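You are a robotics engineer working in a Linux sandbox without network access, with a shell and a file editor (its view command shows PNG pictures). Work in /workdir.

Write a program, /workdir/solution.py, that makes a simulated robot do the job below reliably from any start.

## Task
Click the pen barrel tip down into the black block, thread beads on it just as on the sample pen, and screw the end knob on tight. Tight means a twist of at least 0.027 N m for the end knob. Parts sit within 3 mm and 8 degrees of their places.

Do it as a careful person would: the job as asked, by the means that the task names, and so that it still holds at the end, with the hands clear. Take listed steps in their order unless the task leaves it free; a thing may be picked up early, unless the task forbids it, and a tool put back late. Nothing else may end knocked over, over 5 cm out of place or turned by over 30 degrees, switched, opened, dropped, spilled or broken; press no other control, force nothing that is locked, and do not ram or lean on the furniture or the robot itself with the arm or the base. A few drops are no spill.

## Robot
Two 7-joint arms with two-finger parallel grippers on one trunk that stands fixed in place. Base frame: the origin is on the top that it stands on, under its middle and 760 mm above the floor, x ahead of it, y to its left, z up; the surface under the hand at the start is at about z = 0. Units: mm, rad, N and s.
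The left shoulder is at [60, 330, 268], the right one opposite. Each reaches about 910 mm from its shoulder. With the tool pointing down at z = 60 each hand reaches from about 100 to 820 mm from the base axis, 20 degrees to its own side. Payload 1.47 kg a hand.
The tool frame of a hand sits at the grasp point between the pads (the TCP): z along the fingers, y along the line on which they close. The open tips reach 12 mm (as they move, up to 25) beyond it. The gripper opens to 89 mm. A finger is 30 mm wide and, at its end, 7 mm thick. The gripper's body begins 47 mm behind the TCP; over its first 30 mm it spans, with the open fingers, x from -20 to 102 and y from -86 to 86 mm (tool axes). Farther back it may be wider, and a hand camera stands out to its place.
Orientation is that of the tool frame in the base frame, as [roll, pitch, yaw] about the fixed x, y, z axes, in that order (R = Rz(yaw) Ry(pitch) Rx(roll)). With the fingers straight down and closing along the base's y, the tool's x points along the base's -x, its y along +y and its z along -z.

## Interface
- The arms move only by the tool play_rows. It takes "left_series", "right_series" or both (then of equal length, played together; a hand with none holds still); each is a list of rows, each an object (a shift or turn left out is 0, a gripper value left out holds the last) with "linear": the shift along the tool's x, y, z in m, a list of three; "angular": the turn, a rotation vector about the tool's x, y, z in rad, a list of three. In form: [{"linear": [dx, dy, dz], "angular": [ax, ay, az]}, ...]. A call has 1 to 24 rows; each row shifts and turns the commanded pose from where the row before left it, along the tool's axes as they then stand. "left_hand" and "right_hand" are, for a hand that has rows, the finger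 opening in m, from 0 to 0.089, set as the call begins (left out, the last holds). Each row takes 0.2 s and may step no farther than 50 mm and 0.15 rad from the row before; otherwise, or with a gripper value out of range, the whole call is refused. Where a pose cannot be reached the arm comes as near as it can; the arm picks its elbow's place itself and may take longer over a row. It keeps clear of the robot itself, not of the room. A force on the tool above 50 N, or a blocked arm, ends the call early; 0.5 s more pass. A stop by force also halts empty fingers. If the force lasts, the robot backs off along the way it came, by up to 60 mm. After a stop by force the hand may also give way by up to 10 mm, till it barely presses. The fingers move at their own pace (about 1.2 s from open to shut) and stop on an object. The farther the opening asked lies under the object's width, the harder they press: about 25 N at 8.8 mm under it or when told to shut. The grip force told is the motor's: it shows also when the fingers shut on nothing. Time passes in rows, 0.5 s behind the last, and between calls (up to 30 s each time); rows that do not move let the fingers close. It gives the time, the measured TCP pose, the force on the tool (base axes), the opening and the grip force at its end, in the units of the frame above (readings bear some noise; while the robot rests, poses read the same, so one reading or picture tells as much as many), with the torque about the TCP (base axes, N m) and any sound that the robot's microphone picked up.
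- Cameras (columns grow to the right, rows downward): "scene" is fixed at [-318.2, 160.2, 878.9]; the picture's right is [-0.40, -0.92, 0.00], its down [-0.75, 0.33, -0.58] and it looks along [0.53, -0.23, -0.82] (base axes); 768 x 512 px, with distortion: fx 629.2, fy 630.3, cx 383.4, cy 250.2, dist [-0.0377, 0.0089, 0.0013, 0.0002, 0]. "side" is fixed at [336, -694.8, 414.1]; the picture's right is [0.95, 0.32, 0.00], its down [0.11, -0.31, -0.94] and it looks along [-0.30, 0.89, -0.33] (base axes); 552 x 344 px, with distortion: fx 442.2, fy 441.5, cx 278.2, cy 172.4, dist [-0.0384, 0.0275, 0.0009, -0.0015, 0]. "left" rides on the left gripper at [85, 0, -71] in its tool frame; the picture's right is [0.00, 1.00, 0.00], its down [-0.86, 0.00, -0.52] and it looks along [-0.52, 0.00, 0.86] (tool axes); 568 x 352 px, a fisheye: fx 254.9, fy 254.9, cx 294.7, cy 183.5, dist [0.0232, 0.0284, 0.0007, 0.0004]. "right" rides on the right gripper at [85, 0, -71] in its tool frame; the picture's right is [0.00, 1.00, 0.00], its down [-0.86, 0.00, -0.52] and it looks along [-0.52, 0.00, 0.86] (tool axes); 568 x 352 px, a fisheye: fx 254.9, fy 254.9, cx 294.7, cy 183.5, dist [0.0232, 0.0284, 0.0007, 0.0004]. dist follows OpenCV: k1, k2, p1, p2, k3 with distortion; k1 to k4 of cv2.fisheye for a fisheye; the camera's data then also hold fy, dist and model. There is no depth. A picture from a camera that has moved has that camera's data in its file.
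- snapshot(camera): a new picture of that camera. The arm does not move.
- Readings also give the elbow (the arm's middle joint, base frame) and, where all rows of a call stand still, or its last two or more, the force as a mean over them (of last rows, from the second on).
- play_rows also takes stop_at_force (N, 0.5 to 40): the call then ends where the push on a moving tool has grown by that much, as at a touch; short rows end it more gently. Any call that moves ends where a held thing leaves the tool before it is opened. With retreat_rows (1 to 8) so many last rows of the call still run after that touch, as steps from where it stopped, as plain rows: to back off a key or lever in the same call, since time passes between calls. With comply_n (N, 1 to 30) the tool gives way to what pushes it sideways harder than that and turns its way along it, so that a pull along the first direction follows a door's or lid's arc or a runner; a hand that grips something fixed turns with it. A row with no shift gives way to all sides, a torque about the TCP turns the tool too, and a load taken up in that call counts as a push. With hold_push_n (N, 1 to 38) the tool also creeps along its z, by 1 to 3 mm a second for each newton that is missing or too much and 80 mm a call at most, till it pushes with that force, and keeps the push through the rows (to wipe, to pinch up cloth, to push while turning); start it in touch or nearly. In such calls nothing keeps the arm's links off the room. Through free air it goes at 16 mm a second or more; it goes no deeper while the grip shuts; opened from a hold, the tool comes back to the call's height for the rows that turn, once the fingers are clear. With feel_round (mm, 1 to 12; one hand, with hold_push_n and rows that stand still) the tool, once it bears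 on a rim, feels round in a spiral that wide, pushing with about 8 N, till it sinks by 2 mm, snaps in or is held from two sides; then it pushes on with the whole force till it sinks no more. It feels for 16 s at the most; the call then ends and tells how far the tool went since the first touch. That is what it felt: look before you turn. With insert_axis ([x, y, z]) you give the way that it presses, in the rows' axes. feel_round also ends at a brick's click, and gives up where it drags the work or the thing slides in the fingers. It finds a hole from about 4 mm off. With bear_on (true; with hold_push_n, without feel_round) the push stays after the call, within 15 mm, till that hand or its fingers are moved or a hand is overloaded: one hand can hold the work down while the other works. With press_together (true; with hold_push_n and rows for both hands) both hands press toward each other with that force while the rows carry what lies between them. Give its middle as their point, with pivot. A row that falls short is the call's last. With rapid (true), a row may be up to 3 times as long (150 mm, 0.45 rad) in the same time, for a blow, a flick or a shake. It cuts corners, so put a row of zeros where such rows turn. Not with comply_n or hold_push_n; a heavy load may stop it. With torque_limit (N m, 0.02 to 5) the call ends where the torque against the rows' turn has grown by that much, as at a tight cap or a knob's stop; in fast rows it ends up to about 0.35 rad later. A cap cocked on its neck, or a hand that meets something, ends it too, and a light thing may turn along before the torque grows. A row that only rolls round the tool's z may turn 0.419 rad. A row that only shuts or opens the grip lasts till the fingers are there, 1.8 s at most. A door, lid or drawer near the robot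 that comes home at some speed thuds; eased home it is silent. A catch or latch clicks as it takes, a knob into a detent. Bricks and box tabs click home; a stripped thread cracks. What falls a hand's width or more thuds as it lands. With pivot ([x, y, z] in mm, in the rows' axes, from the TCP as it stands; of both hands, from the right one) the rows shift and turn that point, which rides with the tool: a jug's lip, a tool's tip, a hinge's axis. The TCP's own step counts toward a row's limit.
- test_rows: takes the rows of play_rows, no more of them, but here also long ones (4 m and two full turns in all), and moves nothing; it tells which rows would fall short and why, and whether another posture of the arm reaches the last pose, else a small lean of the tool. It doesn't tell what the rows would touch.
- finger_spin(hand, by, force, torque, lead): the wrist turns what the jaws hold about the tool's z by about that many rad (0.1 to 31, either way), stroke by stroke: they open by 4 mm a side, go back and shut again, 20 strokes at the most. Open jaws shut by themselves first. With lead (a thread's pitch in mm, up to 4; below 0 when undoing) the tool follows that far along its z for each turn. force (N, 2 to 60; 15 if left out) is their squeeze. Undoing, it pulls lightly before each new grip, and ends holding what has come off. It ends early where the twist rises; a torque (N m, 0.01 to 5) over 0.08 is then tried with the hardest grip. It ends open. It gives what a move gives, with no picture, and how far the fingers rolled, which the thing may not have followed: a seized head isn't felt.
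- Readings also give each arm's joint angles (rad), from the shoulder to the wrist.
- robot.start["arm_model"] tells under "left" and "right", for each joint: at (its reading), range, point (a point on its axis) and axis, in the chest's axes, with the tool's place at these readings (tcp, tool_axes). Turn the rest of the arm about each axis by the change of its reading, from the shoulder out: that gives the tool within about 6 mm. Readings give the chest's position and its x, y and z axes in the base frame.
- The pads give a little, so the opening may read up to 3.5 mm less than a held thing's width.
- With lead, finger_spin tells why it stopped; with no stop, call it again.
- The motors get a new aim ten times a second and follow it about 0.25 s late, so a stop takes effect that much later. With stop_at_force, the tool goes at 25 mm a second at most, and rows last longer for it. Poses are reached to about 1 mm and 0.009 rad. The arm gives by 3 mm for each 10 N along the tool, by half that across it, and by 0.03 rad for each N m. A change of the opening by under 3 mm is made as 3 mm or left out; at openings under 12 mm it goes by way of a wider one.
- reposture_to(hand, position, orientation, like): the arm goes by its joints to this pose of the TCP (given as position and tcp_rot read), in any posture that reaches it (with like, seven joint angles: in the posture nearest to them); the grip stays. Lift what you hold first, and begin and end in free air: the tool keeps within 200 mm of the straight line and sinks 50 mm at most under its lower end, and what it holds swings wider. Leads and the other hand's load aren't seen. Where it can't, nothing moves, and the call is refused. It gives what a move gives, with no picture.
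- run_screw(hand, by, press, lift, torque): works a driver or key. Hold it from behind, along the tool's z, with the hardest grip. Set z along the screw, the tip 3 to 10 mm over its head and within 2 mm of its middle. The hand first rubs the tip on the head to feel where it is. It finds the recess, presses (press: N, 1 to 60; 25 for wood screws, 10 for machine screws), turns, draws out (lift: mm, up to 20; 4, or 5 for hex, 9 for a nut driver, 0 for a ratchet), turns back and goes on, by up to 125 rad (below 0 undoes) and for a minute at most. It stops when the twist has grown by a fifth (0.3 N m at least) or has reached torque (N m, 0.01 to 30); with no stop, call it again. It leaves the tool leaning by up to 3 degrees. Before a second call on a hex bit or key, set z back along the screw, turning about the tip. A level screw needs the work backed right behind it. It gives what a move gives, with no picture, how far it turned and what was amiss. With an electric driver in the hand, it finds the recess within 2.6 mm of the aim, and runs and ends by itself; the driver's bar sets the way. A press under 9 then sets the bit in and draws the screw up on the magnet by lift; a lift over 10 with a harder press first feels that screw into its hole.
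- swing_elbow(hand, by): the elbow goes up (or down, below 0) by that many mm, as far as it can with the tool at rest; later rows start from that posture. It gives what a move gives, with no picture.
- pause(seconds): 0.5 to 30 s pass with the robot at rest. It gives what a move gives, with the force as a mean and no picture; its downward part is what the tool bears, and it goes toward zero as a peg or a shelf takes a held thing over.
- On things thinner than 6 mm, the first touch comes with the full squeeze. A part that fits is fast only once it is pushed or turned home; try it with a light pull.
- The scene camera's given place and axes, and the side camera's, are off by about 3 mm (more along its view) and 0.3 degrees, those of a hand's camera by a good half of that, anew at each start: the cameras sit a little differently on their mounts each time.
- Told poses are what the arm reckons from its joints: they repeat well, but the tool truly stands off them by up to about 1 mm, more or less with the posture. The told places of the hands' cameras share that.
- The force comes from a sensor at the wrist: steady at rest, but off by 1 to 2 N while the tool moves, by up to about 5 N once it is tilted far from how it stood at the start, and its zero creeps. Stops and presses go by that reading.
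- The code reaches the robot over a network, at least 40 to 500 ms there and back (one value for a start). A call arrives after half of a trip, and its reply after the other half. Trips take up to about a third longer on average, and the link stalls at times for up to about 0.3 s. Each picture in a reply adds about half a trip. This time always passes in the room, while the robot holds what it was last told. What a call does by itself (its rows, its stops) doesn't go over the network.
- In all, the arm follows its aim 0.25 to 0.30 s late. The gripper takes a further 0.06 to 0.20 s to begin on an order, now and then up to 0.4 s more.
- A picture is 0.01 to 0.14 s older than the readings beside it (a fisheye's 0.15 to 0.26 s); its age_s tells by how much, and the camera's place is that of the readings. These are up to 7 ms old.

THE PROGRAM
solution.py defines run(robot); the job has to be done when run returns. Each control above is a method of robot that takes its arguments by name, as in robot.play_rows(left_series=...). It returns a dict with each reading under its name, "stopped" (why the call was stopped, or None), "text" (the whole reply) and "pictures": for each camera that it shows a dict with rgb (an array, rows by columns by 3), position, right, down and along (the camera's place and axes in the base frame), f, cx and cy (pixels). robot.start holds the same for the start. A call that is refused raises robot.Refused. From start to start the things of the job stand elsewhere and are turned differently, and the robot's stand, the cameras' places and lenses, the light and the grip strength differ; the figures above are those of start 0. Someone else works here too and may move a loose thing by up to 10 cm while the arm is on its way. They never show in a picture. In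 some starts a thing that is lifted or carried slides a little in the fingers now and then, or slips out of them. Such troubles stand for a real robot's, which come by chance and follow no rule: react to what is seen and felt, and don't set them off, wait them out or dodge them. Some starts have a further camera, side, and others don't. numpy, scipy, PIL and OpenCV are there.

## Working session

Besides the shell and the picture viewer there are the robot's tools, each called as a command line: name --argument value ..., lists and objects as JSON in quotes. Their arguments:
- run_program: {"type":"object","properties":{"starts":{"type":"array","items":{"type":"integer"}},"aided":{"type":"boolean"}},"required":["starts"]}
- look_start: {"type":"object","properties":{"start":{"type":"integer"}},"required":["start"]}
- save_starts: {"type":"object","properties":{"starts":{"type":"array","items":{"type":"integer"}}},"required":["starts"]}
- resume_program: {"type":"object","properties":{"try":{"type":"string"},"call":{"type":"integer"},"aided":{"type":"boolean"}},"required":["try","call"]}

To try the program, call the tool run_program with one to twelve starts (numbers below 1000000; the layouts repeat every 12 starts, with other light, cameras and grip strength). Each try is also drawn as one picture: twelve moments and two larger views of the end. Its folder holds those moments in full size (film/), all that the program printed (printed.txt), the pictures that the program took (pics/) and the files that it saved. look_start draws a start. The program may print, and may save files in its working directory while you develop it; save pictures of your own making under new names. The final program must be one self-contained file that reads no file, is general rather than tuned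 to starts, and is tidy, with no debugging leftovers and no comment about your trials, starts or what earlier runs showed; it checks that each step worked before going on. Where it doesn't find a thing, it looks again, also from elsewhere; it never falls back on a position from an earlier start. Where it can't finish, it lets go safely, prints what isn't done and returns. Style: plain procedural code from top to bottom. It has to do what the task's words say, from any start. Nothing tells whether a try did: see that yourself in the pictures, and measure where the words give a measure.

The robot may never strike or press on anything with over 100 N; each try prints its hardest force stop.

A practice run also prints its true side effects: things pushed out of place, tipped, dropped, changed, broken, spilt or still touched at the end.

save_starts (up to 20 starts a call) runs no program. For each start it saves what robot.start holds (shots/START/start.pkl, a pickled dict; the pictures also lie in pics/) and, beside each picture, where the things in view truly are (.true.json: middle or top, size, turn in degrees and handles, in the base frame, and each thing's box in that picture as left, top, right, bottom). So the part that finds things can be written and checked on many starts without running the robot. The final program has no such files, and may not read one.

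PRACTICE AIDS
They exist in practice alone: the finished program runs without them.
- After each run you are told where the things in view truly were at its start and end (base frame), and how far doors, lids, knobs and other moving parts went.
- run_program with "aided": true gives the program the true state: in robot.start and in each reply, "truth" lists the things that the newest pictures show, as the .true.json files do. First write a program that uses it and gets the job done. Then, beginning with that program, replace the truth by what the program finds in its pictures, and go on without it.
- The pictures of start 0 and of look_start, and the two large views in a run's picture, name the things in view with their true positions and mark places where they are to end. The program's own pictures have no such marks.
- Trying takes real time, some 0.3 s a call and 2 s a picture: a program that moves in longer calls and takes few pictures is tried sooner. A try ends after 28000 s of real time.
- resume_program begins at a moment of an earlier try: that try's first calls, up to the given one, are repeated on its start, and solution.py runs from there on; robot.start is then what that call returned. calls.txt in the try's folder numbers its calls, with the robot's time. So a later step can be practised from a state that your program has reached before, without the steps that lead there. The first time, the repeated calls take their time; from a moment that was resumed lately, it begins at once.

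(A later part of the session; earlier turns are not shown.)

```bash
cd /workdir; ls; cat src/a_head.py src/b_kin.py src/c_move.py
```

```text
__pycache__
cam.py
dev
mk.sh
mont.py
pics
runs
shots
solution.py
src
start0
v
"""Assemble a beaded pen: seat the barrel in the block, thread the beads as on the sample, screw the knob on.

Lengths are in mm and in the base frame unless a name says otherwise; azimuths and leans are in degrees.
"""
import cv2
import numpy as np
from scipy import ndimage
from scipy.optimize import least_squares, minimize
from scipy.spatial.transform import Rotation

UP = np.array([0.0, 0.0, 1.0])
OTHER = {"left": "right", "right": "left"}
SIDE = {"left": 1.0, "right": -1.0}


class Trouble(Exception):
    """A step cannot be done."""


# ---------------------------------------------------------------- arm geometry

# Joint places of the right arm stretched straight up, from its shoulder; the left arm is its mirror image.
JOINTS = np.array([[0, 0, 0], [0, 0, 0], [0, 0, 293], [52.5, 0, 293],
                   [-25, 0, 635.5], [-25, 0, 635.5], [-101, 0, 732.5]])
TCP_STRETCHED = np.array([-101, 0, 882.3])
JOINT_LOW = np.array([-3.054, -2.024, -3.054, -0.052, -3.054, -1.658, -3.054])
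JOINT_HIGH = np.array([3.054, 2.059, 3.054, 3.159, 3.054, 3.106, 3.054])
TIP = 25.0  # how far the nearly shut fingers reach past the TCP

# Balls that cover the links: link, x, y, z, radius.
LINK_BALLS = np.array([
    [1, 0, 0, -110, 44], [1, 0, -10, -60, 45], [1, 0, -22, 0, 46],
    [2, 0, 25, 0, 47], [2, 0, 76, 0, 48], [2, 0, 78, 55, 48], [2, 0, 76, 108, 48], [2, 0, 38, 108, 47],
    [2, 0, 0, 108, 48], [2, 0, 0, 150, 47],
    [3, 0, 0, 190, 47], [3, 12, 5, 240, 47], [3, 52.5, 15, 293, 46],
    [4, 52.5, -30, 293, 44], [4, 52.5, -72, 293, 42], [4, 25, -72, 335, 42], [4, -10, -68, 380, 42],
    [4, -25, -30, 400, 42], [4, -25, 0, 410, 42], [4, -25, 0, 450, 40],
    [5, -25, 0, 490, 40], [5, -25, -20, 525, 40], [5, -25, -55, 560, 36], [5, -25, -68, 600, 34],
    [5, -25, -62, 635.5, 38],
    [6, -25, -15, 635.5, 40], [6, -25, 12, 635.5, 38], [6, -63, 0, 630, 42], [6, -101, 0, 625, 40],
    [6, -65, 0, 665, 38], [6, -101, 0, 665, 39], [6, -101, 0, 700, 39]])
# Balls that cover the gripper and its camera, in the tool frame: x, y, z, radius.
HAND_BALLS = np.array(
    [[0, 0, -160, 39], [0, 47, -163, 10], [0, -47, -163, 10], [0, 16, -125, 37], [0, -16, -125, 37],
     [2, 20, -95, 33], [2, -20, -95, 33], [5, 26, -64, 28], [5, -26, -64, 28], [5, 0, -64, 27],
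     [-40, 0, -88, 21], [-40, 0, -104, 21], [93, 0, -78, 21], [70, 0, -98, 10], [52, 0, -110, 10]], float)


def hand_balls(gap):
    """The gripper's balls with the fingers at this opening."""
    half = gap / 2
    back = 12 * (gap / 89) ** 2
    knuckle = 50 + 0.3 * gap
    one = [[0, knuckle, -42, 9], [0, half + 26, -25, 11], [0, half + 10, -25, 14]]
    one += [[x, half + 7, z - back, 8] for x in (-8, 8) for z in (-4, 7)]
    one += [[x, half + 3.5, TIP - 4 - back, 4.5] for x in (-11, 0, 11)]
    one = np.array(one, float)
    return np.vstack([HAND_BALLS, one, one * [1, -1, 1, 1]])


def link_frames(hand, q):
    """Rotation and shift of each link against the stretched arm, for joint angles of shape (..., 7)."""
    q = np.asarray(q, float)
    rot = np.broadcast_to(np.eye(3), q.shape[:-1] + (3, 3))
    shift = np.broadcast_to([60, 330 * SIDE[hand], 268.0], q.shape[:-1] + (3,))
    rots, shifts = [rot], [shift]
    for i in range(7):
        c, s = np.cos(q[..., i]), np.sin(q[..., i])
        turn = np.zeros(rot.shape)
        if i % 2 == 0:
            s = -SIDE[hand] * s
            turn[..., 0, 0], turn[..., 0, 1], turn[..., 1, 0], turn[..., 1, 1], turn[..., 2, 2] = c, -s, s, c, 1
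        else:
            turn[..., 0, 0], turn[..., 0, 2], turn[..., 2, 0], turn[..., 2, 2], turn[..., 1, 1] = c, s, -s, c, 1
        new = rot @ turn
        shift = shift + (rot - new) @ JOINTS[i]
        rot = new
        rots.append(rot)
        shifts.append(shift)
    return np.stack(rots, -3), np.stack(shifts, -2)


def tool_pose(hand, q):
    rots, shifts = link_frames(hand, q)
    return rots[..., 7, :, :] @ TCP_STRETCHED + shifts[..., 7, :], rots[..., 7, :, :] * [-1, -1, 1]


def solve_joints(hand, q, place, axes, rounds=25):
    """The joint angles nearest to q that give a tool pose, as the arm itself picks them, and the miss in mm."""
    q = np.array(q, float)
    spin = np.array([[0, 0, -SIDE[hand]] if i % 2 == 0 else [0, 1, 0] for i in range(7)])
    for _ in range(rounds + 1):
        rots, shifts = link_frames(hand, q)
        at = rots[..., 7, :, :] @ TCP_STRETCHED + shifts[..., 7, :]
        twist = axes @ np.swapaxes(rots[..., 7, :, :] * [-1, -1, 1], -1, -2)
        turn = Rotation.from_matrix(twist.reshape(-1, 3, 3)).as_rotvec().reshape(at.shape)
        error = np.concatenate([(place - at) / 300, turn], -1)
        miss = 300 * np.linalg.norm(error, axis=-1)
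        if miss.max() < 0.05:
            break
        axis = np.einsum("...jab,jb->...ja", rots[..., :7, :, :], spin)
        point = np.einsum("...jab,jb->...ja", rots[..., :7, :, :], JOINTS) + shifts[..., :7, :]
        columns = np.concatenate([np.cross(axis, at[..., None, :] - point) / 300, axis], -1)
        gram = np.swapaxes(columns, -1, -2) @ columns + 1e-4 * np.eye(6)
        step = (columns @ np.linalg.solve(gram, error[..., None]))[..., 0]
        q += step / np.maximum(1, np.abs(step).max(-1, keepdims=True) / 0.3)
    return q, miss


def arm_balls(hand, q, gap, load=None):
    """Centres and radii of the balls of an arm, its gripper and what it holds."""
    rots, shifts = link_frames(hand, q)
    link = LINK_BALLS[:, 0].astype(int)
    local = LINK_BALLS[:, 1:4] * [1, -SIDE[hand], 1]
    arm = np.einsum("...nab,nb->...na", rots[..., link, :, :], local) + shifts[..., link, :]
    tool = hand_balls(gap) if load is None else np.vstack([hand_balls(gap), load])
    held = np.einsum("...ab,nb->...na", rots[..., 7, :, :], tool[:, :3] * [-1, -1, 1] + TCP_STRETCHED)
    return np.concatenate([arm, held + shifts[..., 7:, :]], -2), np.concatenate([LINK_BALLS[:, 4], tool[:, 3]])


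def post_distance(points, at, radius, top):
    """Distance from points to an upright cylinder that stands on the table."""
    out = np.hypot(points[..., 0] - at[0], points[..., 1] - at[1]) - radius
    over = points[..., 2] - top
    return np.hypot(np.maximum(out, 0), np.maximum(over, 0)) + np.minimum(np.maximum(out, over), 0)


def box_distance(points, middle, half, yaw=0.0):
    d = np.abs((points - middle) @ about_z(yaw)) - half
    return np.linalg.norm(np.maximum(d, 0), axis=-1) + np.minimum(d.max(-1), 0)


def trunk_distance(points):
    """Distance from points to the mast, with its plate and foot, and to the feet of the arms."""
    lean = np.array([-0.235, 0, 0.972])
    d = points - [0, 0, 112]
    pole = np.linalg.norm(d - np.maximum(d @ lean, 0)[..., None] * lean, axis=-1) - 22
    parts = [pole, box_distance(points, [-20, 0, 102], [92, 28, 11]), post_distance(points, (0, 0), 51, 52),
             post_distance(points, (0, 0), 42, 92)]
    for y in (330, -330):
        parts.append(post_distance(points, (60, y), np.interp(points[..., 2], [10, 155], [63, 45]), 155))
        parts.append(box_distance(points, [0, y, 25], [40, 30, 25]))
    return np.min(parts, 0)


def about_z(degrees):
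    return Rotation.from_euler("z", degrees, degrees=True).as_matrix()


def heading(degrees):
    return np.array([np.cos(np.radians(degrees)), np.sin(np.radians(degrees)), 0.0])


def azimuth(v):
    return np.degrees(np.arctan2(v[1], v[0]))


def tool_axes(toward, lean=0.0):
    """Fingers down, the camera's side toward an azimuth, the hand leaning over to that side."""
    c, s = np.cos(np.radians(lean)), np.sin(np.radians(lean))
    x, z = heading(toward) * c - UP * s, -heading(toward) * s - UP * c
    return np.stack([x, np.cross(z, x), z], 1)


# ---------------------------------------------------------------- planning and moving

NOW = {}    # the newest readings
ROOM = {}   # name: (middle, half sizes, yaw) of the things that the arms keep clear of
LOAD = {}   # hand: balls of what it holds, in the tool frame
HIGH = 255  # height of the finger tips at which a hand clears both pens


def note(reply):
    NOW.update({key: value for key, value in reply.items() if key != "pictures"})
    return reply


def pose(hand):
    return np.array(NOW[hand + "_position"], float), Rotation.from_euler("xyz", NOW[hand + "_tcp_rot"]).as_matrix()


def joints(hand):
    return np.array(NOW[hand + "_joint angles"], float)


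def gap(hand):
    return NOW[hand + "_finger_gap"]


def clearance(hand, q, opening, spare=(), other=None):
    """The least room that an arm has in postures q; things named in spare may come near its fingers."""
    points, radii = arm_balls(hand, q, opening, LOAD.get(hand))
    link = np.concatenate([LINK_BALLS[:, 0], np.full(len(radii) - len(LINK_BALLS), 7)])
    slim = np.arange(len(radii)) >= len(LINK_BALLS) + len(HAND_BALLS)
    room = np.where(link >= 3, trunk_distance(points) - radii + 8 * slim, 999)
    room = np.minimum(room, np.where(slim, 999, points[..., 2] - radii - np.where(link < 7, 60, 15)))
    clutter = np.maximum(np.abs(points[..., 1]) - 420, points[..., 0] - 640) > 0
    room = np.minimum(room, np.where(clutter, points[..., 2] - radii - 280, 999))
    for name, box in ROOM.items():
        room = np.minimum(room, box_distance(points, *box) - radii + 999 * (slim & (name in spare)))
    least = room.min(-1)
    if other is None:
        other = (joints(OTHER[hand]), gap(OTHER[hand]))
    far_points, far_radii = arm_balls(OTHER[hand], *other, LOAD.get(OTHER[hand]))
    far_points, far_radii = far_points.astype(np.float32), far_radii.astype(np.float32)
    outer = points[..., link >= 3, :].astype(np.float32)
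    apart = (outer ** 2).sum(-1)[..., None] + (far_points ** 2).sum(-1) - 2 * outer @ far_points.T
    apart = (np.sqrt(np.maximum(apart, 0)) - far_radii).min(-1) - radii[link >= 3]
    own = np.linalg.norm(points[..., link >= 6, None, :] - points[..., None, link <= 2, :], axis=-1)
    own = (own - radii[link <= 2]).min(-1) - radii[link >= 6]
    return np.minimum(least, np.minimum(apart.min(-1) - 10, own.min(-1)))


def joint_room(q):
    return np.minimum(q - JOINT_LOW, JOINT_HIGH - q).min(-1)


def first_guesses(hand, place, axes):
    """Rough postures for a tool pose, with the elbow swung various ways."""
    wrist = place - 247 * axes[:, 2] - [60, 330 * SIDE[hand], 268]
    face = -SIDE[hand] * np.arctan2(wrist[1], wrist[0])
    guesses = [[face + swing, bend, roll, 1.9, 0, 1.2, 0] for swing, bend, roll in
               [(0, 0.2, 0), (-0.6, 0.4, 0.7), (-1.1, 0.7, 1.3), (-1.6, 0.5, 1.8), (0.6, 0.4, -0.7),
                (0.6, -0.5, -0.5), (-0.6, -0.5, 0.5), (-1.4, -0.4, 1.4), (-2.2, 0.3, 2.2)]]
    guesses = np.array(guesses, float)
    _, now = tool_pose(hand, guesses)
    level = Rotation.from_matrix(np.swapaxes(now, 1, 2) @ axes).as_quat()
    spin = 2 * np.arctan2(level[:, 2], level[:, 3])
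    guesses[:, 6] = (-SIDE[hand] * spin + np.pi) % (2 * np.pi) - np.pi
    return guesses


def plan(hand, ways, opening, spare=(), enough=30.0, other=None):
    """Rate ways (lists of tool poses), each from several postures. Gives (score, way's index, first posture), best first."""
    q = np.concatenate([first_guesses(hand, *way[0]) for way in ways])
    which = np.repeat(np.arange(len(ways)), len(q) // len(ways))
    places = np.array([[p for p, _ in way] for way in ways], float)[which]
    axes = np.array([[a for _, a in way] for way in ways])[which]
    q, miss = solve_joints(hand, q, places[:, 0], axes[:, 0], 40)
    q = (q + np.pi) % (2 * np.pi) - np.pi
    keep = (miss < 1) & (joint_room(q) > 0.1)
    if not keep.any():
        return []
    q, which, places, axes = q[keep], which[keep], places[keep], axes[keep]
    first = q.copy()
    score = np.minimum(clearance(hand, q, opening, spare, other), enough)
    slack = joint_room(q)
    for k in range(1, places.shape[1]):
        turn = Rotation.from_matrix(np.swapaxes(axes[:, k - 1], 1, 2) @ axes[:, k]).as_rotvec()
        shift = places[:, k] - places[:, k - 1]
        count = int(max(np.linalg.norm(shift, axis=1).max() / 30, np.linalg.norm(turn, axis=1).max() / 0.15)) + 1
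        for part in np.arange(1, count + 1) / count:
            q, miss = solve_joints(hand, q, places[:, k - 1] + part * shift,
                                   axes[:, k - 1] @ Rotation.from_rotvec(part * turn).as_matrix(), 3)
            score = np.minimum(score, clearance(hand, q, opening, spare, other) - miss)
            slack = np.minimum(slack, joint_room(q))
    score -= 200 * np.maximum(0.2 - slack, 0) + 2 * np.abs(q - first).max(1)
    return [(score[i], which[i], first[i]) for i in np.argsort(-score)]


def rows_between(start, end, step=40.0, turn=0.14):
    (p0, a0), (p1, a1) = start, end
    spin = Rotation.from_matrix(a0.T @ a1).as_rotvec()
    count = int(max(np.linalg.norm(p1 - p0) / step, np.linalg.norm(spin) / turn)) + 1
    return [{"linear": ((p1 - p0) @ a0 @ Rotation.from_rotvec(spin * k / count).as_matrix() / count / 1000).tolist(),
             "angular": (spin / count).tolist()} for k in range(count)]


def play(robot, hand, rows, opening=None, **more):
    """Play rows on one hand; gives the reason for an early end, or None."""
    if opening is not None:
        more[hand + "_hand"] = opening / 1000
    for k in range(0, len(rows), 24):
        reply = note(robot.play_rows(**{hand + "_series": rows[k:k + 24]}, **more))
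        if reply["stopped"]:
            return reply["stopped"]
    return None


def move(robot, hand, place, axes=None, step=40.0, **more):
    """Move the tool along a straight line."""
    start = pose(hand)
    end = (np.asarray(place, float), start[1] if axes is None else axes)
    return play(robot, hand, rows_between(start, end, step), **more)


def shift(robot, hand, by, **more):
    return move(robot, hand, pose(hand)[0] + by, **more)


def settle(robot, hand, place, axes, **more):
    """Come down to a pose in two legs: the arm ignores very short moves, so the second leg takes out the first's miss."""
    return move(robot, hand, place + 3 * UP, axes, **more) or move(robot, hand, place, axes, **more)


def set_fingers(robot, hand, opening):
    play(robot, hand, [{}], opening)


def reposture(robot, hand, goal, depth=0):
    """Go straight by the joints, in legs short enough that the tool swings little."""
    start = joints(hand)
    places, axes = tool_pose(hand, np.linspace(start, goal, 9))
    swing = np.linalg.norm(places - np.linspace(places[0], places[-1], 9), axis=1).max()
    if swing < 120 and places[:, 2].min() > min(places[0, 2], places[-1, 2]) - 30:
        try:
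            return note(robot.reposture_to(hand=hand, position=places[-1].tolist(), like=list(map(float, goal)),
                                           orientation=Rotation.from_matrix(axes[-1]).as_euler("xyz").tolist()))["stopped"]
        except robot.Refused:
            pass
    if depth == 3:
        return "no way"
    return reposture(robot, hand, (start + goal) / 2, depth + 1) or reposture(robot, hand, goal, depth + 1)


def route_room(hand, stops):
    """The least room along a route through postures."""
    q = np.concatenate([np.linspace(a, b, int(np.abs(b - a).max() / 0.07) + 2) for a, b in zip(stops, stops[1:])])
    lowest = tool_pose(hand, q)[0][:, 2]
    return min(clearance(hand, q, gap(hand)).min(), 30 + lowest.min() - min(lowest[0], lowest[-1], 200),
               30 + 300 * (joint_room(q).min() - 0.05))


def travel(robot, hand, goal):
    """Take the arm to a posture, by a detour if the direct way is not clear."""
    start, goal = joints(hand), np.asarray(goal, float)
    wanted = min(24, clearance(hand, np.array([start, goal]), gap(hand)).min() - 1)
    routes = [[start, goal]]
    between = np.linspace(start, goal, 4)
    places, axes = tool_pose(hand, between)
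    line = np.linspace(places[0], places[-1], 4)[1:3]
    for out in ([0, 0, 0], [0, 0, 60], [70, 0, 40], [140, 0, 60], [70, 0, 130], [220, 0, 100]):
        vias, _ = solve_joints(hand, between[1:3], line + out, axes[1:3])
        routes.append([start, *vias, goal])
    chance = np.random.default_rng(0)
    routes += [[start, (start + goal) / 2 + chance.normal(0, 0.35, 7), goal] for _ in range(120)]
    best, most = None, -np.inf
    for route in routes:
        room = route_room(hand, route)
        if room > most:
            best, most = route, room
        if room >= wanted:
            break
    if most < min(wanted, 8):
        return "no way"
    for stop in best[1:]:
        stopped = reposture(robot, hand, stop)
        if stopped:
            return stopped
    return None
```

```bash
cd /workdir; cat dev/dbg.py dev/e7.py; cat cam.py; cat dev/lib.py
```

```text
import json, pickle
np.set_printoptions(precision=2,suppress=True,linewidth=170)
TRUTH={}; SHOTS=[]
def snap(robot,c,tag=''):
    r=note(robot.snapshot(camera=c)); absorb(r); p=r['pictures'][c]
    d={k:(np.asarray(v).tolist() if k!='rgb' else cv2.imencode('.png',np.asarray(v)[:,:,::-1])[1].tobytes()) for k,v in p.items()}
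    SHOTS.append(dict(tag=tag,camera=c,pic=d,truth=r.get('truth'),now={k:v for k,v in NOW.items() if k.startswith(('left_','right_','time'))}))
    return p
def dump(): pickle.dump(SHOTS,open('shots.pkl','wb'))
def absorb(r):
    T=r.get('truth') or []
    if isinstance(T,dict): T=T.get('things',T)
    TRUTH['last']=T
    for n in set(t['name'] for t in T): TRUTH[n]=[t for t in T if t['name']==n]
def tr(n,i=0): return TRUTH[n][i]
def show(n): print('   TRUE',n,[(t['centre'],t['yaw'],t['tilt']) for t in TRUTH.get(n,[])])
def st(h,tag=''):
    print(tag,h,np.array(NOW[h+'_position']),'F',NOW[h+'_force'],'M',NOW[h+'_moment'],'gap',gap(h),NOW[h+'_finger_force'],'t',NOW['time_s'],NOW.get('stopped') or '',[ (k,v) for k,v in NOW.items() if 'sound' in k or 'heard' in k])
PARK=np.array([-1.57,0.1,1.0,1.7,0,1.4,1.5])
def room():
    b=tr('steel pen block'); sp=[152,90] if b['centre'][1]<-40 else [202,140]
    ROOM['block']=(np.array(b['centre']),np.array([35,35,24]),b['yaw'])
    ROOM['stand']=(np.array([*sp,24]),np.array([30,32,24]),0)
    ROOM['sample']=(np.array([*sp,95]),np.array([8,8,95]),0)
    return np.array(sp,float)
def go(robot,hand,ways,opening,spare=()):
    r=plan(hand,ways,opening,spare)
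    if not r: print('  NO PLAN'); return None
    s=travel(robot,hand,r[0][2])
    if s or r[0][0]<10: print('  travel',hand,s,'score %.1f'%r[0][0])
    return ways[r[0][1]]
def camera_at(place,toward,lean):
    A=tool_axes(toward,lean); return np.asarray(place,float)-A@[85,0,-71],A
def intool(hand,t):
    p,A=pose(hand); return (np.array(t['centre'])-p)@A
def near(names,at,d=40):
    c=[t for t in TRUTH['last'] if t['name'] in names and np.linalg.norm(np.array(t['centre'])-at)<d]
    return min(c,key=lambda t:np.linalg.norm(np.array(t['centre'])-at)) if c else None
def moved(tag):
    for t in TRUTH['last']:
        if t['name'] in FIRST:
            d=min(np.linalg.norm(np.array(t['centre'])-c) for c in FIRST[t['name']])
            key=(t['name'],tuple(np.round(np.array(t['centre'])/6)))
            if d>2.5 and t['centre'][2]<50 and key not in SEEN: SEEN.add(key); print('  MOVED',tag,t['name'],t['centre'],t['yaw'],t['tilt'],'by %.0f'%d,NOW['time_s'])
FIRST={};SEEN=set()
def look(robot,c,tag):
    snap(robot,c,tag)
    for t in TRUTH['last']:
        if t['name'] not in FIRST and tag=='over': FIRST[t['name']]=[np.array(u['centre']) for u in TRUTH[t['name']]]
    moved(tag)
    if 'heard' in NOW: print('  HEARD',tag,NOW.pop('heard'))
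def barrel(robot):
    play(robot,'left',[{}],25)
    for attempt in range(3):
        bar=tr('pen barrel'); az=(bar['yaw']+360)%360-180; g=np.array(bar['centre'])-25*heading(az)
        A=tool_axes(az,15);p=g-18*A[:,2]
        go(robot,'left',[[(p+UP*240,A),(p,A)]],25); look(robot,'left','bar240')
        move(robot,'left',p+UP*60,A); look(robot,'left','bar60')
        if np.linalg.norm(np.array(tr('pen barrel')['centre'])-bar['centre'])<3: break
        shift(robot,'left',UP*180)
    g[2]=min(g[2],19.5);p=g-18*A[:,2]
    settle(robot,'left',p+UP*15,A)
    s=move(robot,'left',p,A,stop_at_force=4)
    set_fingers(robot,'left',0);look(robot,'left','bargrip');print('barrel grip',s,gap('left'),intool('left',tr('pen barrel')))
    s=shift(robot,'left',UP*240);look(robot,'left','barup');print('  up',s,gap('left'),intool('left',tr('pen barrel')),tr('pen barrel')['tilt'])
    b=tr('steel pen block');a=b['yaw']+120; a=a+60*np.round((175-a)/60)
    A=tool_axes(a,-75);p=np.r_[b['centre'][:2],48+60.5]-18*A[:,2]
    go(robot,'left',[[(p+UP*200,A),(p-UP*38,A)]],12,spare=('block',))
    look(robot,'left','barhigh')
    move(robot,'left',p+UP*30,A);look(robot,'left','bar30');b=tr('steel pen block');t=tr('pen barrel');print('  over',gap('left'),intool('left',t),t['tilt'])
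    if gap('left')<8: raise Trouble('barrel lost')
    p=pose('left')[0]+np.r_[b['centre'][:2],48+85.5]-t['centre']
    settle(robot,'left',p+UP*5,A);look(robot,'left','bar5')
    f0=np.array(NOW['left_force']);NOW.pop('heard',None)
    for k in range(22):
        f=np.array(NOW['left_force'])-f0
        stp=shift(robot,'left',np.r_[f[:2],0]*0.15-UP*(3 if k else 10))
        if stp or f[2]>20 or 'heard' in NOW: break
    st('left','  in');NOW.pop('heard',None)
    s=shift(robot,'left',-UP*4);st('left','  home')
    set_fingers(robot,'left',30);look(robot,'left','barin');show('pen barrel')
    shift(robot,'left',-heading(a)*60);look(robot,'left','barback');shift(robot,'left',UP*200)
    print(travel(robot,'left',PARK))
def pick_ways(at,h,lean):
    ways=[];d=0 if lean==0 else (4 if h>4 else 1.5)*(1-lean/60)
    for z in np.arange(-105,181,15):
        A=tool_axes(z,lean);p=np.r_[at[:2],at[2]-h+0.3]+d*heading(z)-25*A[:,2]-A[:,0]*(15 if lean else 5)
        ways.append([(p+UP*250+heading(z)*lean*2,A),(p+UP*25+heading(z)*lean*0.6,A),(p,A)])
    return ways
def said(): print('   |'.join(l for l in NOW['text'].split('\n') if not l.startswith(('left_','right_','chest','right joints','left joints'))))
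def job(robot):
    note(robot.start); absorb(robot.start)
    print(travel(robot,'left',PARK))
    play(robot,'right',[{}],89)
    go(robot,'right',[[camera_at((330,0,330),0,0)]],89);look(robot,'right','over')
    play(robot,'right',[{}],23)
    go(robot,'right',[[camera_at((120,-50,400),z,-13)] for z in (170,180,190)],23);look(robot,'right','over')
    snap(robot,'scene','scene');sp=room()
    for zs in ((-50,-40,-30),(0,10,-10)):
        w=go(robot,'right',[[camera_at(np.r_[sp,285]+175*heading(z),z,62),camera_at(np.r_[sp,185]+175*heading(z),z,62)] for z in zs],23)
        move(robot,'right',*w[1]);look(robot,'right','sample');move(robot,'right',*w[0])
    print(travel(robot,'right',PARK))
    look(robot,'left','cal89');play(robot,'left',[{}],25)
    b=tr('steel pen block')
    go(robot,'left',[[camera_at(np.r_[b['centre'][:2],260],z,-13)] for z in (-120,-90,-60,-30,0,30,60,90,120,150,180)],25);look(robot,'left','block')
    barrel(robot); room()
    t=tr('pen barrel')
    if t['centre'][2]<90 or t['centre'][2]>98: raise Trouble('not seated')
    pen=np.r_[t['centre'][:2],180.5]
    ROOM['pen']=(np.r_[pen[:2],90],np.array([8,8,91]),0)
    play(robot,'right',[{}],23)
    T=json.loads(json.dumps(SHOTS[0]['truth'])); B9=[t for t in T if t['name'] in('round bead','spacer bead')]
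    print(len(B9),'beads')
    for i,x in enumerate(B9):
        h=5.7 if x['name']=='round bead' else 3.0
        for attempt in range(3):
            at=np.array(x['centre']);at[2]=h+(6 if at[2]-h>3 else 0)
            opts=[]
            for lean in (0,12,20,28):
                ways=pick_ways(at,h,lean); r=plan('right',ways,22)
                if r: opts.append((r[0][0],lean,ways,r))
                if r and r[0][0]>19:break
            _,lean,ways,r=max(opts,key=lambda o:o[0])
            (p1,A),(p2,_),(p,_)=ways[r[0][1]]
            if r[0][0]<12: print('SKIP',i,r[0][0]);break
            s=travel(robot,'right',r[0][2]);look(robot,'right','high%d'%i)
            print('BEAD',i,x['name'],x['centre'],'lean',lean,'az %.0f'%azimuth(A[:,0]),'score %.1f'%r[0][0],s)
            if s: raise Trouble(s)
            move(robot,'right',p2,A);look(robot,'right','near%d'%i)
            y=near([x['name']],at,3)
            if np.linalg.norm(pose('right')[0]-p2)>4: print('SKIP stuck',joints('right'),joints('left'));move(robot,'right',p1);break
            if y is None:
                shift(robot,'right',UP*230);snap(robot,'scene','scene')
                c=[t for t in TRUTH[x['name']] if t['centre'][2]<50 and min(np.linalg.norm(np.array(t['centre'])-u['centre']) for u in B9[i+1:]+[{'centre':[0,0,999]}])>3]
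                print('  not there',[(t['centre'],t['tilt']) for t in c])
                if not c: raise Trouble('lost')
                x=c[0];continue
            settle(robot,'right',p+UP*3,A)
            s=move(robot,'right',p-UP*3,A,stop_at_force=2);dz=(pose('right')[0]-p)[2]
            shift(robot,'right',UP*0.5)
            set_fingers(robot,'right',0);look(robot,'right','grip%d'%i);g0=gap('right')
            held=(at-pose('right')[0])@pose('right')[1]
            s=move(robot,'right',p2) or move(robot,'right',p1); look(robot,'right','up%d'%i)
            y=near([x['name']],pose('right')[0]-UP*20);print('  dz %.1f'%dz,'gap',g0,gap('right'),'held',held,'up',s,y and (intool('right',y),y['tilt']))
            A=tool_axes(0,lean);p=pen+UP*(h+4)-A@held
            if y:
                go(robot,'right',[[(p+UP*60,A),(p-UP*20,A)]],14,spare=('pen',))
                settle(robot,'right',p+UP*14,A);look(robot,'right','rod%d'%i)
                y=near([x['name']],pose('right')[0]-UP*20);print('  rod',gap('right'),y and (intool('right',y),y['tilt']))
            if y is None or gap('right')<8:
                shift(robot,'right',UP*40);snap(robot,'scene','scene');play(robot,'right',[{}],23)
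                c=[t for t in TRUTH[x['name']] if t['centre'][2]<90 and min(np.linalg.norm(np.array(t['centre'])-u['centre']) for u in B9[i+1:]+[{'centre':[0,0,999]}])>3]
                print('  SLIPPED',[(t['centre'],t['tilt']) for t in c])
                if not c or 20<c[0]['tilt']<160: break
                x=c[0];continue
            if np.linalg.norm(intool('right',y)-held)>2.6: print('  SLID');held=intool('right',y);p=pen+UP*(h+4)-A@held
            settle(robot,'right',p,A)
            stp=move(robot,'right',p-UP*(2*h+4+(3 if i<8 else -6)),A,stop_at_force=6)
            if stp:
                st('right','  down');look(robot,'right','stuck%d'%i)
                note(robot.play_rows(right_series=[{}]*3,hold_push_n=3,feel_round=3,insert_axis=(A.T@-UP).tolist()));said()
            set_fingers(robot,'right',23);NOW.pop('heard',None)
            shift(robot,'right',UP*80);look(robot,'right','after%d'%i)
            print('  stack',sorted(t['centre'][2] for t in TRUTH['last'] if 'bead' in t['name'] and np.linalg.norm(np.array(t['centre'][:2])-pen[:2])<5))
            break
    snap(robot,'scene','scene')
    x=tr('end knob');ways=[]
    for z in np.arange(-105,181,15):
        A=tool_axes(z,0);p=np.r_[x['centre'][:2],x['centre'][2]-4]-25*A[:,2];ways.append([(p+UP*250,A),(p,A)])
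    (p1,A),(p,_)=go(robot,'right',ways,22);look(robot,'right','highk')
    move(robot,'right',p+UP*22,A);look(robot,'right','neark');settle(robot,'right',p,A);set_fingers(robot,'right',0);look(robot,'right','gripk');print('KNOB',gap('right'),intool('right',tr('end knob')))
    shift(robot,'right',UP*250);look(robot,'right','upk')
    A=tool_axes(0,0);p=pen+UP*(4+3)-25*A[:,2]
    go(robot,'right',[[(p+UP*60,A),(p-UP*10,A)]],14,spare=('pen',))
    settle(robot,'right',p+UP*12,A);look(robot,'right','rodk');print('  rod',gap('right'),intool('right',tr('end knob')))
    settle(robot,'right',p,A);look(robot,'right','tipk')
    stp=move(robot,'right',p-UP*12,A,stop_at_force=3);st('right','down');look(robot,'right','onk');show('end knob');show('pen barrel')
    for k in range(6):
        r=note(robot.finger_spin(hand='right',by=31,lead=0.5,torque=0.04,force=15));said();st('right');look(robot,'right','spun');show('end knob')
        if r['stopped'] or r['fingers rolled']<15: break
    print(r['text'])
    p,A=pose('right');move(robot,'right',p,tool_axes(60,0));set_fingers(robot,'right',0);st('right')
    for k in range(12):
        play(robot,'right',[{'angular':[0,0,0.08]}]);r=note(robot.pause(seconds=1));look(robot,'right','turn')
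        print(k,'%.1f'%azimuth(pose('right')[1][:,0]),NOW['right_moment'],tr('end knob')['yaw'],tr('pen barrel')['yaw'],tr('end knob')['centre'][2],tr('steel pen block')['yaw'])
    set_fingers(robot,'right',23)
    shift(robot,'right',UP*80);look(robot,'right','end');show('end knob')
import sys
def run(robot):
    sys.stdout=open('log.txt','w')
    try: job(robot)
    except Exception as e:
        import traceback;print('TROUBLE',traceback.format_exc())
    finally: dump();sys.stdout.flush()
import numpy as np, cv2, json, pickle
def project(c, P):
    P=np.asarray(P,float); d=P-np.asarray(c['position'])
    x=d@np.asarray(c['right']); y=d@np.asarray(c['down']); z=d@np.asarray(c['along'])
    k=c['dist']
    if c['model']=='fisheye':
        r=np.hypot(x,y); th=np.arctan2(r,z); t2=th*th
        s=th*(1+t2*(k[0]+t2*(k[1]+t2*(k[2]+t2*k[3]))))/np.maximum(r,1e-9)
        u=x*s; v=y*s
    else:
        a=x/z;b=y/z;r2=a*a+b*b; f=1+r2*(k[0]+r2*(k[1]+r2*k[4]))
        u=a*f+2*k[2]*a*b+k[3]*(r2+2*a*a); v=b*f+k[2]*(r2+2*b*b)+2*k[3]*a*b
    return np.stack([u*c['f']+c['cx'],v*c['fy']+c['cy']],-1)
def load(png):
    c=json.load(open(png[:-4]+'.json')); c['rgb']=cv2.imread(png)[:,:,::-1].copy(); return c
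def rays(c, uv):
    uv=np.asarray(uv,float); a=(uv[...,0]-c['cx'])/c['f']; b=(uv[...,1]-c['cy'])/c['fy']; k=c['dist']
    if c['model']=='fisheye':
        rd=np.hypot(a,b); th=rd.copy()
        for _ in range(12):
            t2=th*th; th=th-(th*(1+t2*(k[0]+t2*(k[1]+t2*(k[2]+t2*k[3]))))-rd)/(1+t2*(3*k[0]+t2*(5*k[1]+t2*(7*k[2]+t2*9*k[3]))))
        s=np.sin(th)/np.maximum(rd,1e-9); x=a*s;y=b*s;z=np.cos(th)
    else:
        x=a.copy();y=b.copy()
        for _ in range(8):
            r2=x*x+y*y; f=1+r2*(k[0]+r2*(k[1]+r2*k[4]))
            x,y=(a-2*k[2]*x*y-k[3]*(r2+2*x*x))/f,(b-k[2]*(r2+2*y*y)-2*k[3]*x*y)/f
        z=np.ones_like(x)
    d=x[...,None]*np.asarray(c['right'])+y[...,None]*np.asarray(c['down'])+z[...,None]*np.asarray(c['along'])
    return d/np.linalg.norm(d,axis=-1,keepdims=True)
def onplane(c,uv,z):
    d=rays(c,uv); o=np.asarray(c['position']); return o+d*((z-o[2])/d[...,2])[...,None]
def tri(obs):
    A=np.zeros((3,3));b=np.zeros(3)
    for c,uv in obs:
        d=rays(c,np.array(uv,float)); M=np.eye(3)-np.outer(d,d); A+=M;b+=M@np.asarray(c['position'])
    return np.linalg.solve(A,b)
def start(s): return pickle.load(open(f'shots/{s}/start.pkl','rb'))
def ortho(c,o,u,v,hu,hv,ppm,grid=0):
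    a=np.arange(-hu,hu,1/ppm);b=np.arange(-hv,hv,1/ppm)
    P=np.array(o,float)+a[None,:,None]*np.array(u)+b[:,None,None]*np.array(v)
    m=project(c,P).astype(np.float32)
    im=cv2.remap(c['rgb'],m[...,0],m[...,1],cv2.INTER_CUBIC)[:,:,::-1].copy()
    if grid:
        for x in np.arange(-(hu//grid)*grid,hu,grid):
            for y in np.arange(-(hv//grid)*grid,hv,grid):
                cv2.circle(im,(int((x+hu)*ppm),int((y+hv)*ppm)),2 if x==0 or y==0 else 1,(0,0,255) if x==0 or y==0 else (0,255,0),-1)
    return im
def gam(im,g=0.6): return (255*(im/255.)**g).astype(np.uint8)
def shots(run):
    L=pickle.load(open(f'/workdir/runs/{run}/shots.pkl','rb'))
    for s in L:
        p=s['pic']; p['rgb']=cv2.imdecode(np.frombuffer(p['rgb'],np.uint8),1)[:,:,::-1].copy()
        for k in ('position','right','down','along'): p[k]=np.array(p[k])
    return L
def crop(p,x0,x1,y0,y1,k=3,g=1,label=None):
    im=cv2.resize(gam(p['rgb'][y0:y1,x0:x1,::-1],g),None,fx=k,fy=k,interpolation=cv2.INTER_CUBIC)
    if label: cv2.putText(im,str(label),(3,14),0,0.5,(255,255,255),1)
    return im
RUNS=['010_start1']+['019_start%d'%s for s in (2,3,4,5,7,8)]
def things(s,n): return [t for t in s['truth'] if t['name'] in n]
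import glob,sys,json,pickle,time
sys.path[:0]=['/workdir','/workdir/dev']
for _f in sorted(glob.glob('/workdir/src/*.py')): exec(compile(open(_f).read(),_f,'exec'))
np.set_printoptions(precision=2,suppress=True,linewidth=170)
def truth(s):
    return json.load(open(f'/workdir/shots/{s%12}/pics/000_scene.true.json'))['things']
def room_from(s):
    T=truth(s); g=lambda n:[t for t in T if t['name']==n]
    b=g('steel pen block')[0]; sp=[152,90] if s%12 in (2,3,5) else [202,140]
    ROOM.clear()
    ROOM['block']=(np.array(b['centre']),np.array([35,35,24]),b['yaw'])
    ROOM['stand']=(np.array([*sp,24]),np.array([30,32,24]),0)
    ROOM['sample']=(np.array([*sp,95]),np.array([8,8,95]),0)
    return b,g('pen barrel')[0],g('round bead')+g('spacer bead'),g('end knob')[0]
def why(hand,q,opening,other=None):
    pts,rad=arm_balls(hand,q,opening,LOAD.get(hand)); link=np.concatenate([LINK_BALLS[:,0],np.full(len(rad)-len(LINK_BALLS),7)])
    out={}
    def put(n,d): i=np.argmin(d); out[n]=(round(float(d[i])),int(link[i]),int(i-len(LINK_BALLS)) if link[i]==7 else int(i))
    put('trunk',np.where(link>=3,trunk_distance(pts)-rad,999))
    put('table',np.where(np.arange(len(rad))<len(LINK_BALLS)+len(HAND_BALLS),pts[:,2]-rad,999))
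    for n,b in ROOM.items(): put(n,box_distance(pts,*b)-rad)
    fp,fr=arm_balls(OTHER[hand],*(other or (joints(OTHER[hand]),gap(OTHER[hand]))))
    put('other',np.where(link>=3,(np.linalg.norm(pts[:,None]-fp,axis=-1)-fr).min(1)-rad,999))
    put('own',np.where(link>=6,(np.linalg.norm(pts[:,None]-pts[link<=2],axis=-1)-rad[link<=2]).min(1)-rad,999))
    return {k:v for k,v in out.items() if v[0]<30}
```

```bash
cd /workdir; for s in 102 103 104 105 106 107 108 109 110 111; do echo "== $s"; grep -E "MOVED|SLIP|SLID|SKIP|TROUBLE|not there|Trouble|NO PLAN|  travel|barrel grip|  over|  in |  home" runs/023_start$s/log.txt | cut -c1-190; done
```

```text
== 102
barrel grip None 12.9 [23.08  0.68 11.52]
  over 12.9 [22.7  -0.03 11.77] 0
  in left [123.6   2.7  76.9] F [-0.7, -0.2, 8.2] M [0.02, 0.14, 0.07] gap 12.9 28.3 t 90.6  [('heard', 'snap')]
  home left [123.3   2.3  76.1] F [2.1, 2.6, 17.7] M [0.25, 0.18, 0.03] gap 12.9 28.0 t 91.7  []
SKIP 1 11.269130042591515
  MOVED grip4 spacer bead [29.0, 248.0, 9.0] -102.0 0 by 3 216.4
  MOVED grip4 round bead [21.0, 207.0, 12.0] -102.0 0 by 3 216.4
  MOVED grip4 spacer bead [45.0, 115.0, 9.0] -102.0 0 by 3 216.4
  not there [([21.0, 207.0, 12.0], 0)]
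  MOVED grip6 round bead [87.0, 107.0, 11.0] -102.0 0 by 3 303.1
  not there [([29.0, 248.0, 9.0], 0), ([45.0, 116.0, 9.0], 0)]
SKIP 7 8.321325193282146
  SLID
== 103
barrel grip None 12.9 [24.6   0.55 10.82]
  over 12.9 [24.55  0.73 11.78] 0
  in left [182.6  13.2  74.2] F [0.4, 2.4, 7.6] M [-0.23, 0.45, 0.37] gap 12.9 25.5 t 84.5  [('heard', 'snap')]
  home left [182.8  13.   73.9] F [-0.2, 4.9, 18.5] M [-0.2, 0.62, 0.36] gap 12.9 25.2 t 85.5  []
  MOVED near6 round bead [15.0, 130.0, 12.0] -84.0 0 by 9 280.7
  not there [([16.0, 128.0, 12.0], 0)]
  MOVED high6 round bead [16.0, 128.0, 12.0] -85.0 0 by 10 285.8
  MOVED after7 spacer bead [235.0, -13.0, 3.0] 174.0 0 by 234 356.6
== 104
  travel left None score 0.7
barrel grip None 12.8 [24.9  -0.09 10.82]
  over 12.8 [24.06  0.97 12.61] 0
  in left [156.5   5.2  74.6] F [0.3, 0.8, 7.9] M [0.03, 0.18, -0.02] gap 12.8 21.3 t 79.8  [('heard', 'snap')]
  home left [156.8   5.1  74.2] F [0.8, 3.2, 19.7] M [0.17, 0.33, -0.11] gap 12.8 20.7 t 80.7  []
== 105
barrel grip None 12.9 [24.31 -0.43 11.08]
  over 12.9 [23.97  0.86 12.18] 0
  in left [184.6   2.8  75.2] F [-1.2, 0.3, 8.2] M [-0.07, 0.08, 0.08] gap 12.9 22.6 t 83.0  [('heard', 'snap')]
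  home left [185.    3.1  74.6] F [-0.9, 1.8, 18.5] M [-0.04, 0.21, 0.04] gap 12.9 22.7 t 83.9  []
  MOVED near0 round bead [21.0, 134.0, 12.0] -73.0 0 by 35 106.4
  not there [([21.0, 134.0, 12.0], 0)]
== 106
barrel grip None 12.7 [24.87  0.06 11.45]
  over 12.7 [25.11  0.9  11.5 ] 0
  in left [160.2 -15.8  74. ] F [-0.5, -1.7, 9.0] M [-0.07, 0.03, 0.01] gap 12.7 24.8 t 105.5  [('heard', 'snap')]
  home left [160.4 -16.   73.5] F [0.3, 2.5, 22.8] M [0.06, 0.18, -0.06] gap 12.7 24.9 t 106.8  []
  MOVED grip3 spacer bead [3.0, 91.0, 9.0] -69.0 2 by 3 247.4
  SLID
  SLID
== 107
barrel grip None 12.4 [23.78 -0.37 10.48]
  over 12.4 [23.13  0.48 10.59] 1
  in left [178.4  15.7  93.7] F [-0.5, 3.6, 30.6] M [-0.04, 0.14, 0.26] gap 12.4 27.5 t 97.0  []
  home left [178.1  15.7  89.6] F [-0.7, 3.4, 30.7] M [-0.06, 0.12, 0.26] gap 12.4 27.8 t 98.1  []
TROUBLE Traceback (most recent call last):
    if t['centre'][2]<90 or t['centre'][2]>98: raise Trouble('not seated')
<run_path>.Trouble: not seated
== 108
barrel grip None 12.9 [24.08  0.09 11.76]
  over 12.9 [22.7   0.49 12.06] 0
  in left [180.8   6.1  76.7] F [-2.3, 1.6, 12.8] M [0.06, -0.31, 0.13] gap 12.9 28.2 t 76.2  [('heard', 'snap')]
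  home left [181.2   6.   76.3] F [-2.3, 4.3, 25.3] M [0.13, -0.09, 0.06] gap 12.9 28.1 t 77.0  []
SKIP 1 7.402586084215955
== 109
barrel grip None 12.9 [24.51 -0.11 10.57]
  over 12.9 [24.1   0.06 10.87] 0
  in left [117.5   8.4  75.1] F [0.7, 0.3, 10.8] M [0.07, 0.1, 0.01] gap 12.6 27.5 t 84.6  [('heard', 'snap')]
  home left [117.7   8.2  74.8] F [2.4, 1.5, 21.3] M [0.22, 0.15, -0.02] gap 12.6 27.3 t 85.5  []
  SLID
  MOVED grip5 spacer bead [130.0, 149.0, 9.0] -83.0 0 by 3 262.5
  MOVED up5 spacer bead [161.0, 97.0, 3.0] 116.0 1 by 64 266.0
  SLIPPED [([161.0, 97.0, 3.0], 0)]
SKIP 5 3.0932685776819353
  SLID
  SLID
== 110
barrel grip None 12.9 [24.13  0.34 10.55]
  over 12.9 [24.46 -0.65 11.88] 0
  in left [105.  -86.2  75.4] F [-0.9, -0.1, 8.4] M [0.0, 0.05, 0.02] gap 12.9 25.8 t 91.1  [('heard', 'snap')]
  home left [105.2 -86.5  74.3] F [0.0, 1.1, 15.6] M [0.1, 0.09, 0.01] gap 12.9 25.8 t 92.1  []
  MOVED near4 round bead [68.0, 177.0, 12.0] -105.0 0 by 9 243.3
  not there [([68.0, 177.0, 12.0], 0)]
  MOVED grip4 round bead [69.0, 177.0, 11.0] -105.0 0 by 9 263.3
== 111
barrel grip None 12.9 [24.84  1.3  10.82]
  over 12.9 [26.18 -0.17 12.23] 0
  in left [120.2 -64.4  73.8] F [-1.9, -3.7, 8.7] M [0.15, 0.1, -0.47] gap 12.9 27.6 t 74.8  [('heard', 'snap')]
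  home left [120.4 -64.5  73.5] F [-0.8, -2.0, 18.2] M [0.26, 0.16, -0.49] gap 12.9 28.1 t 75.6  []
```

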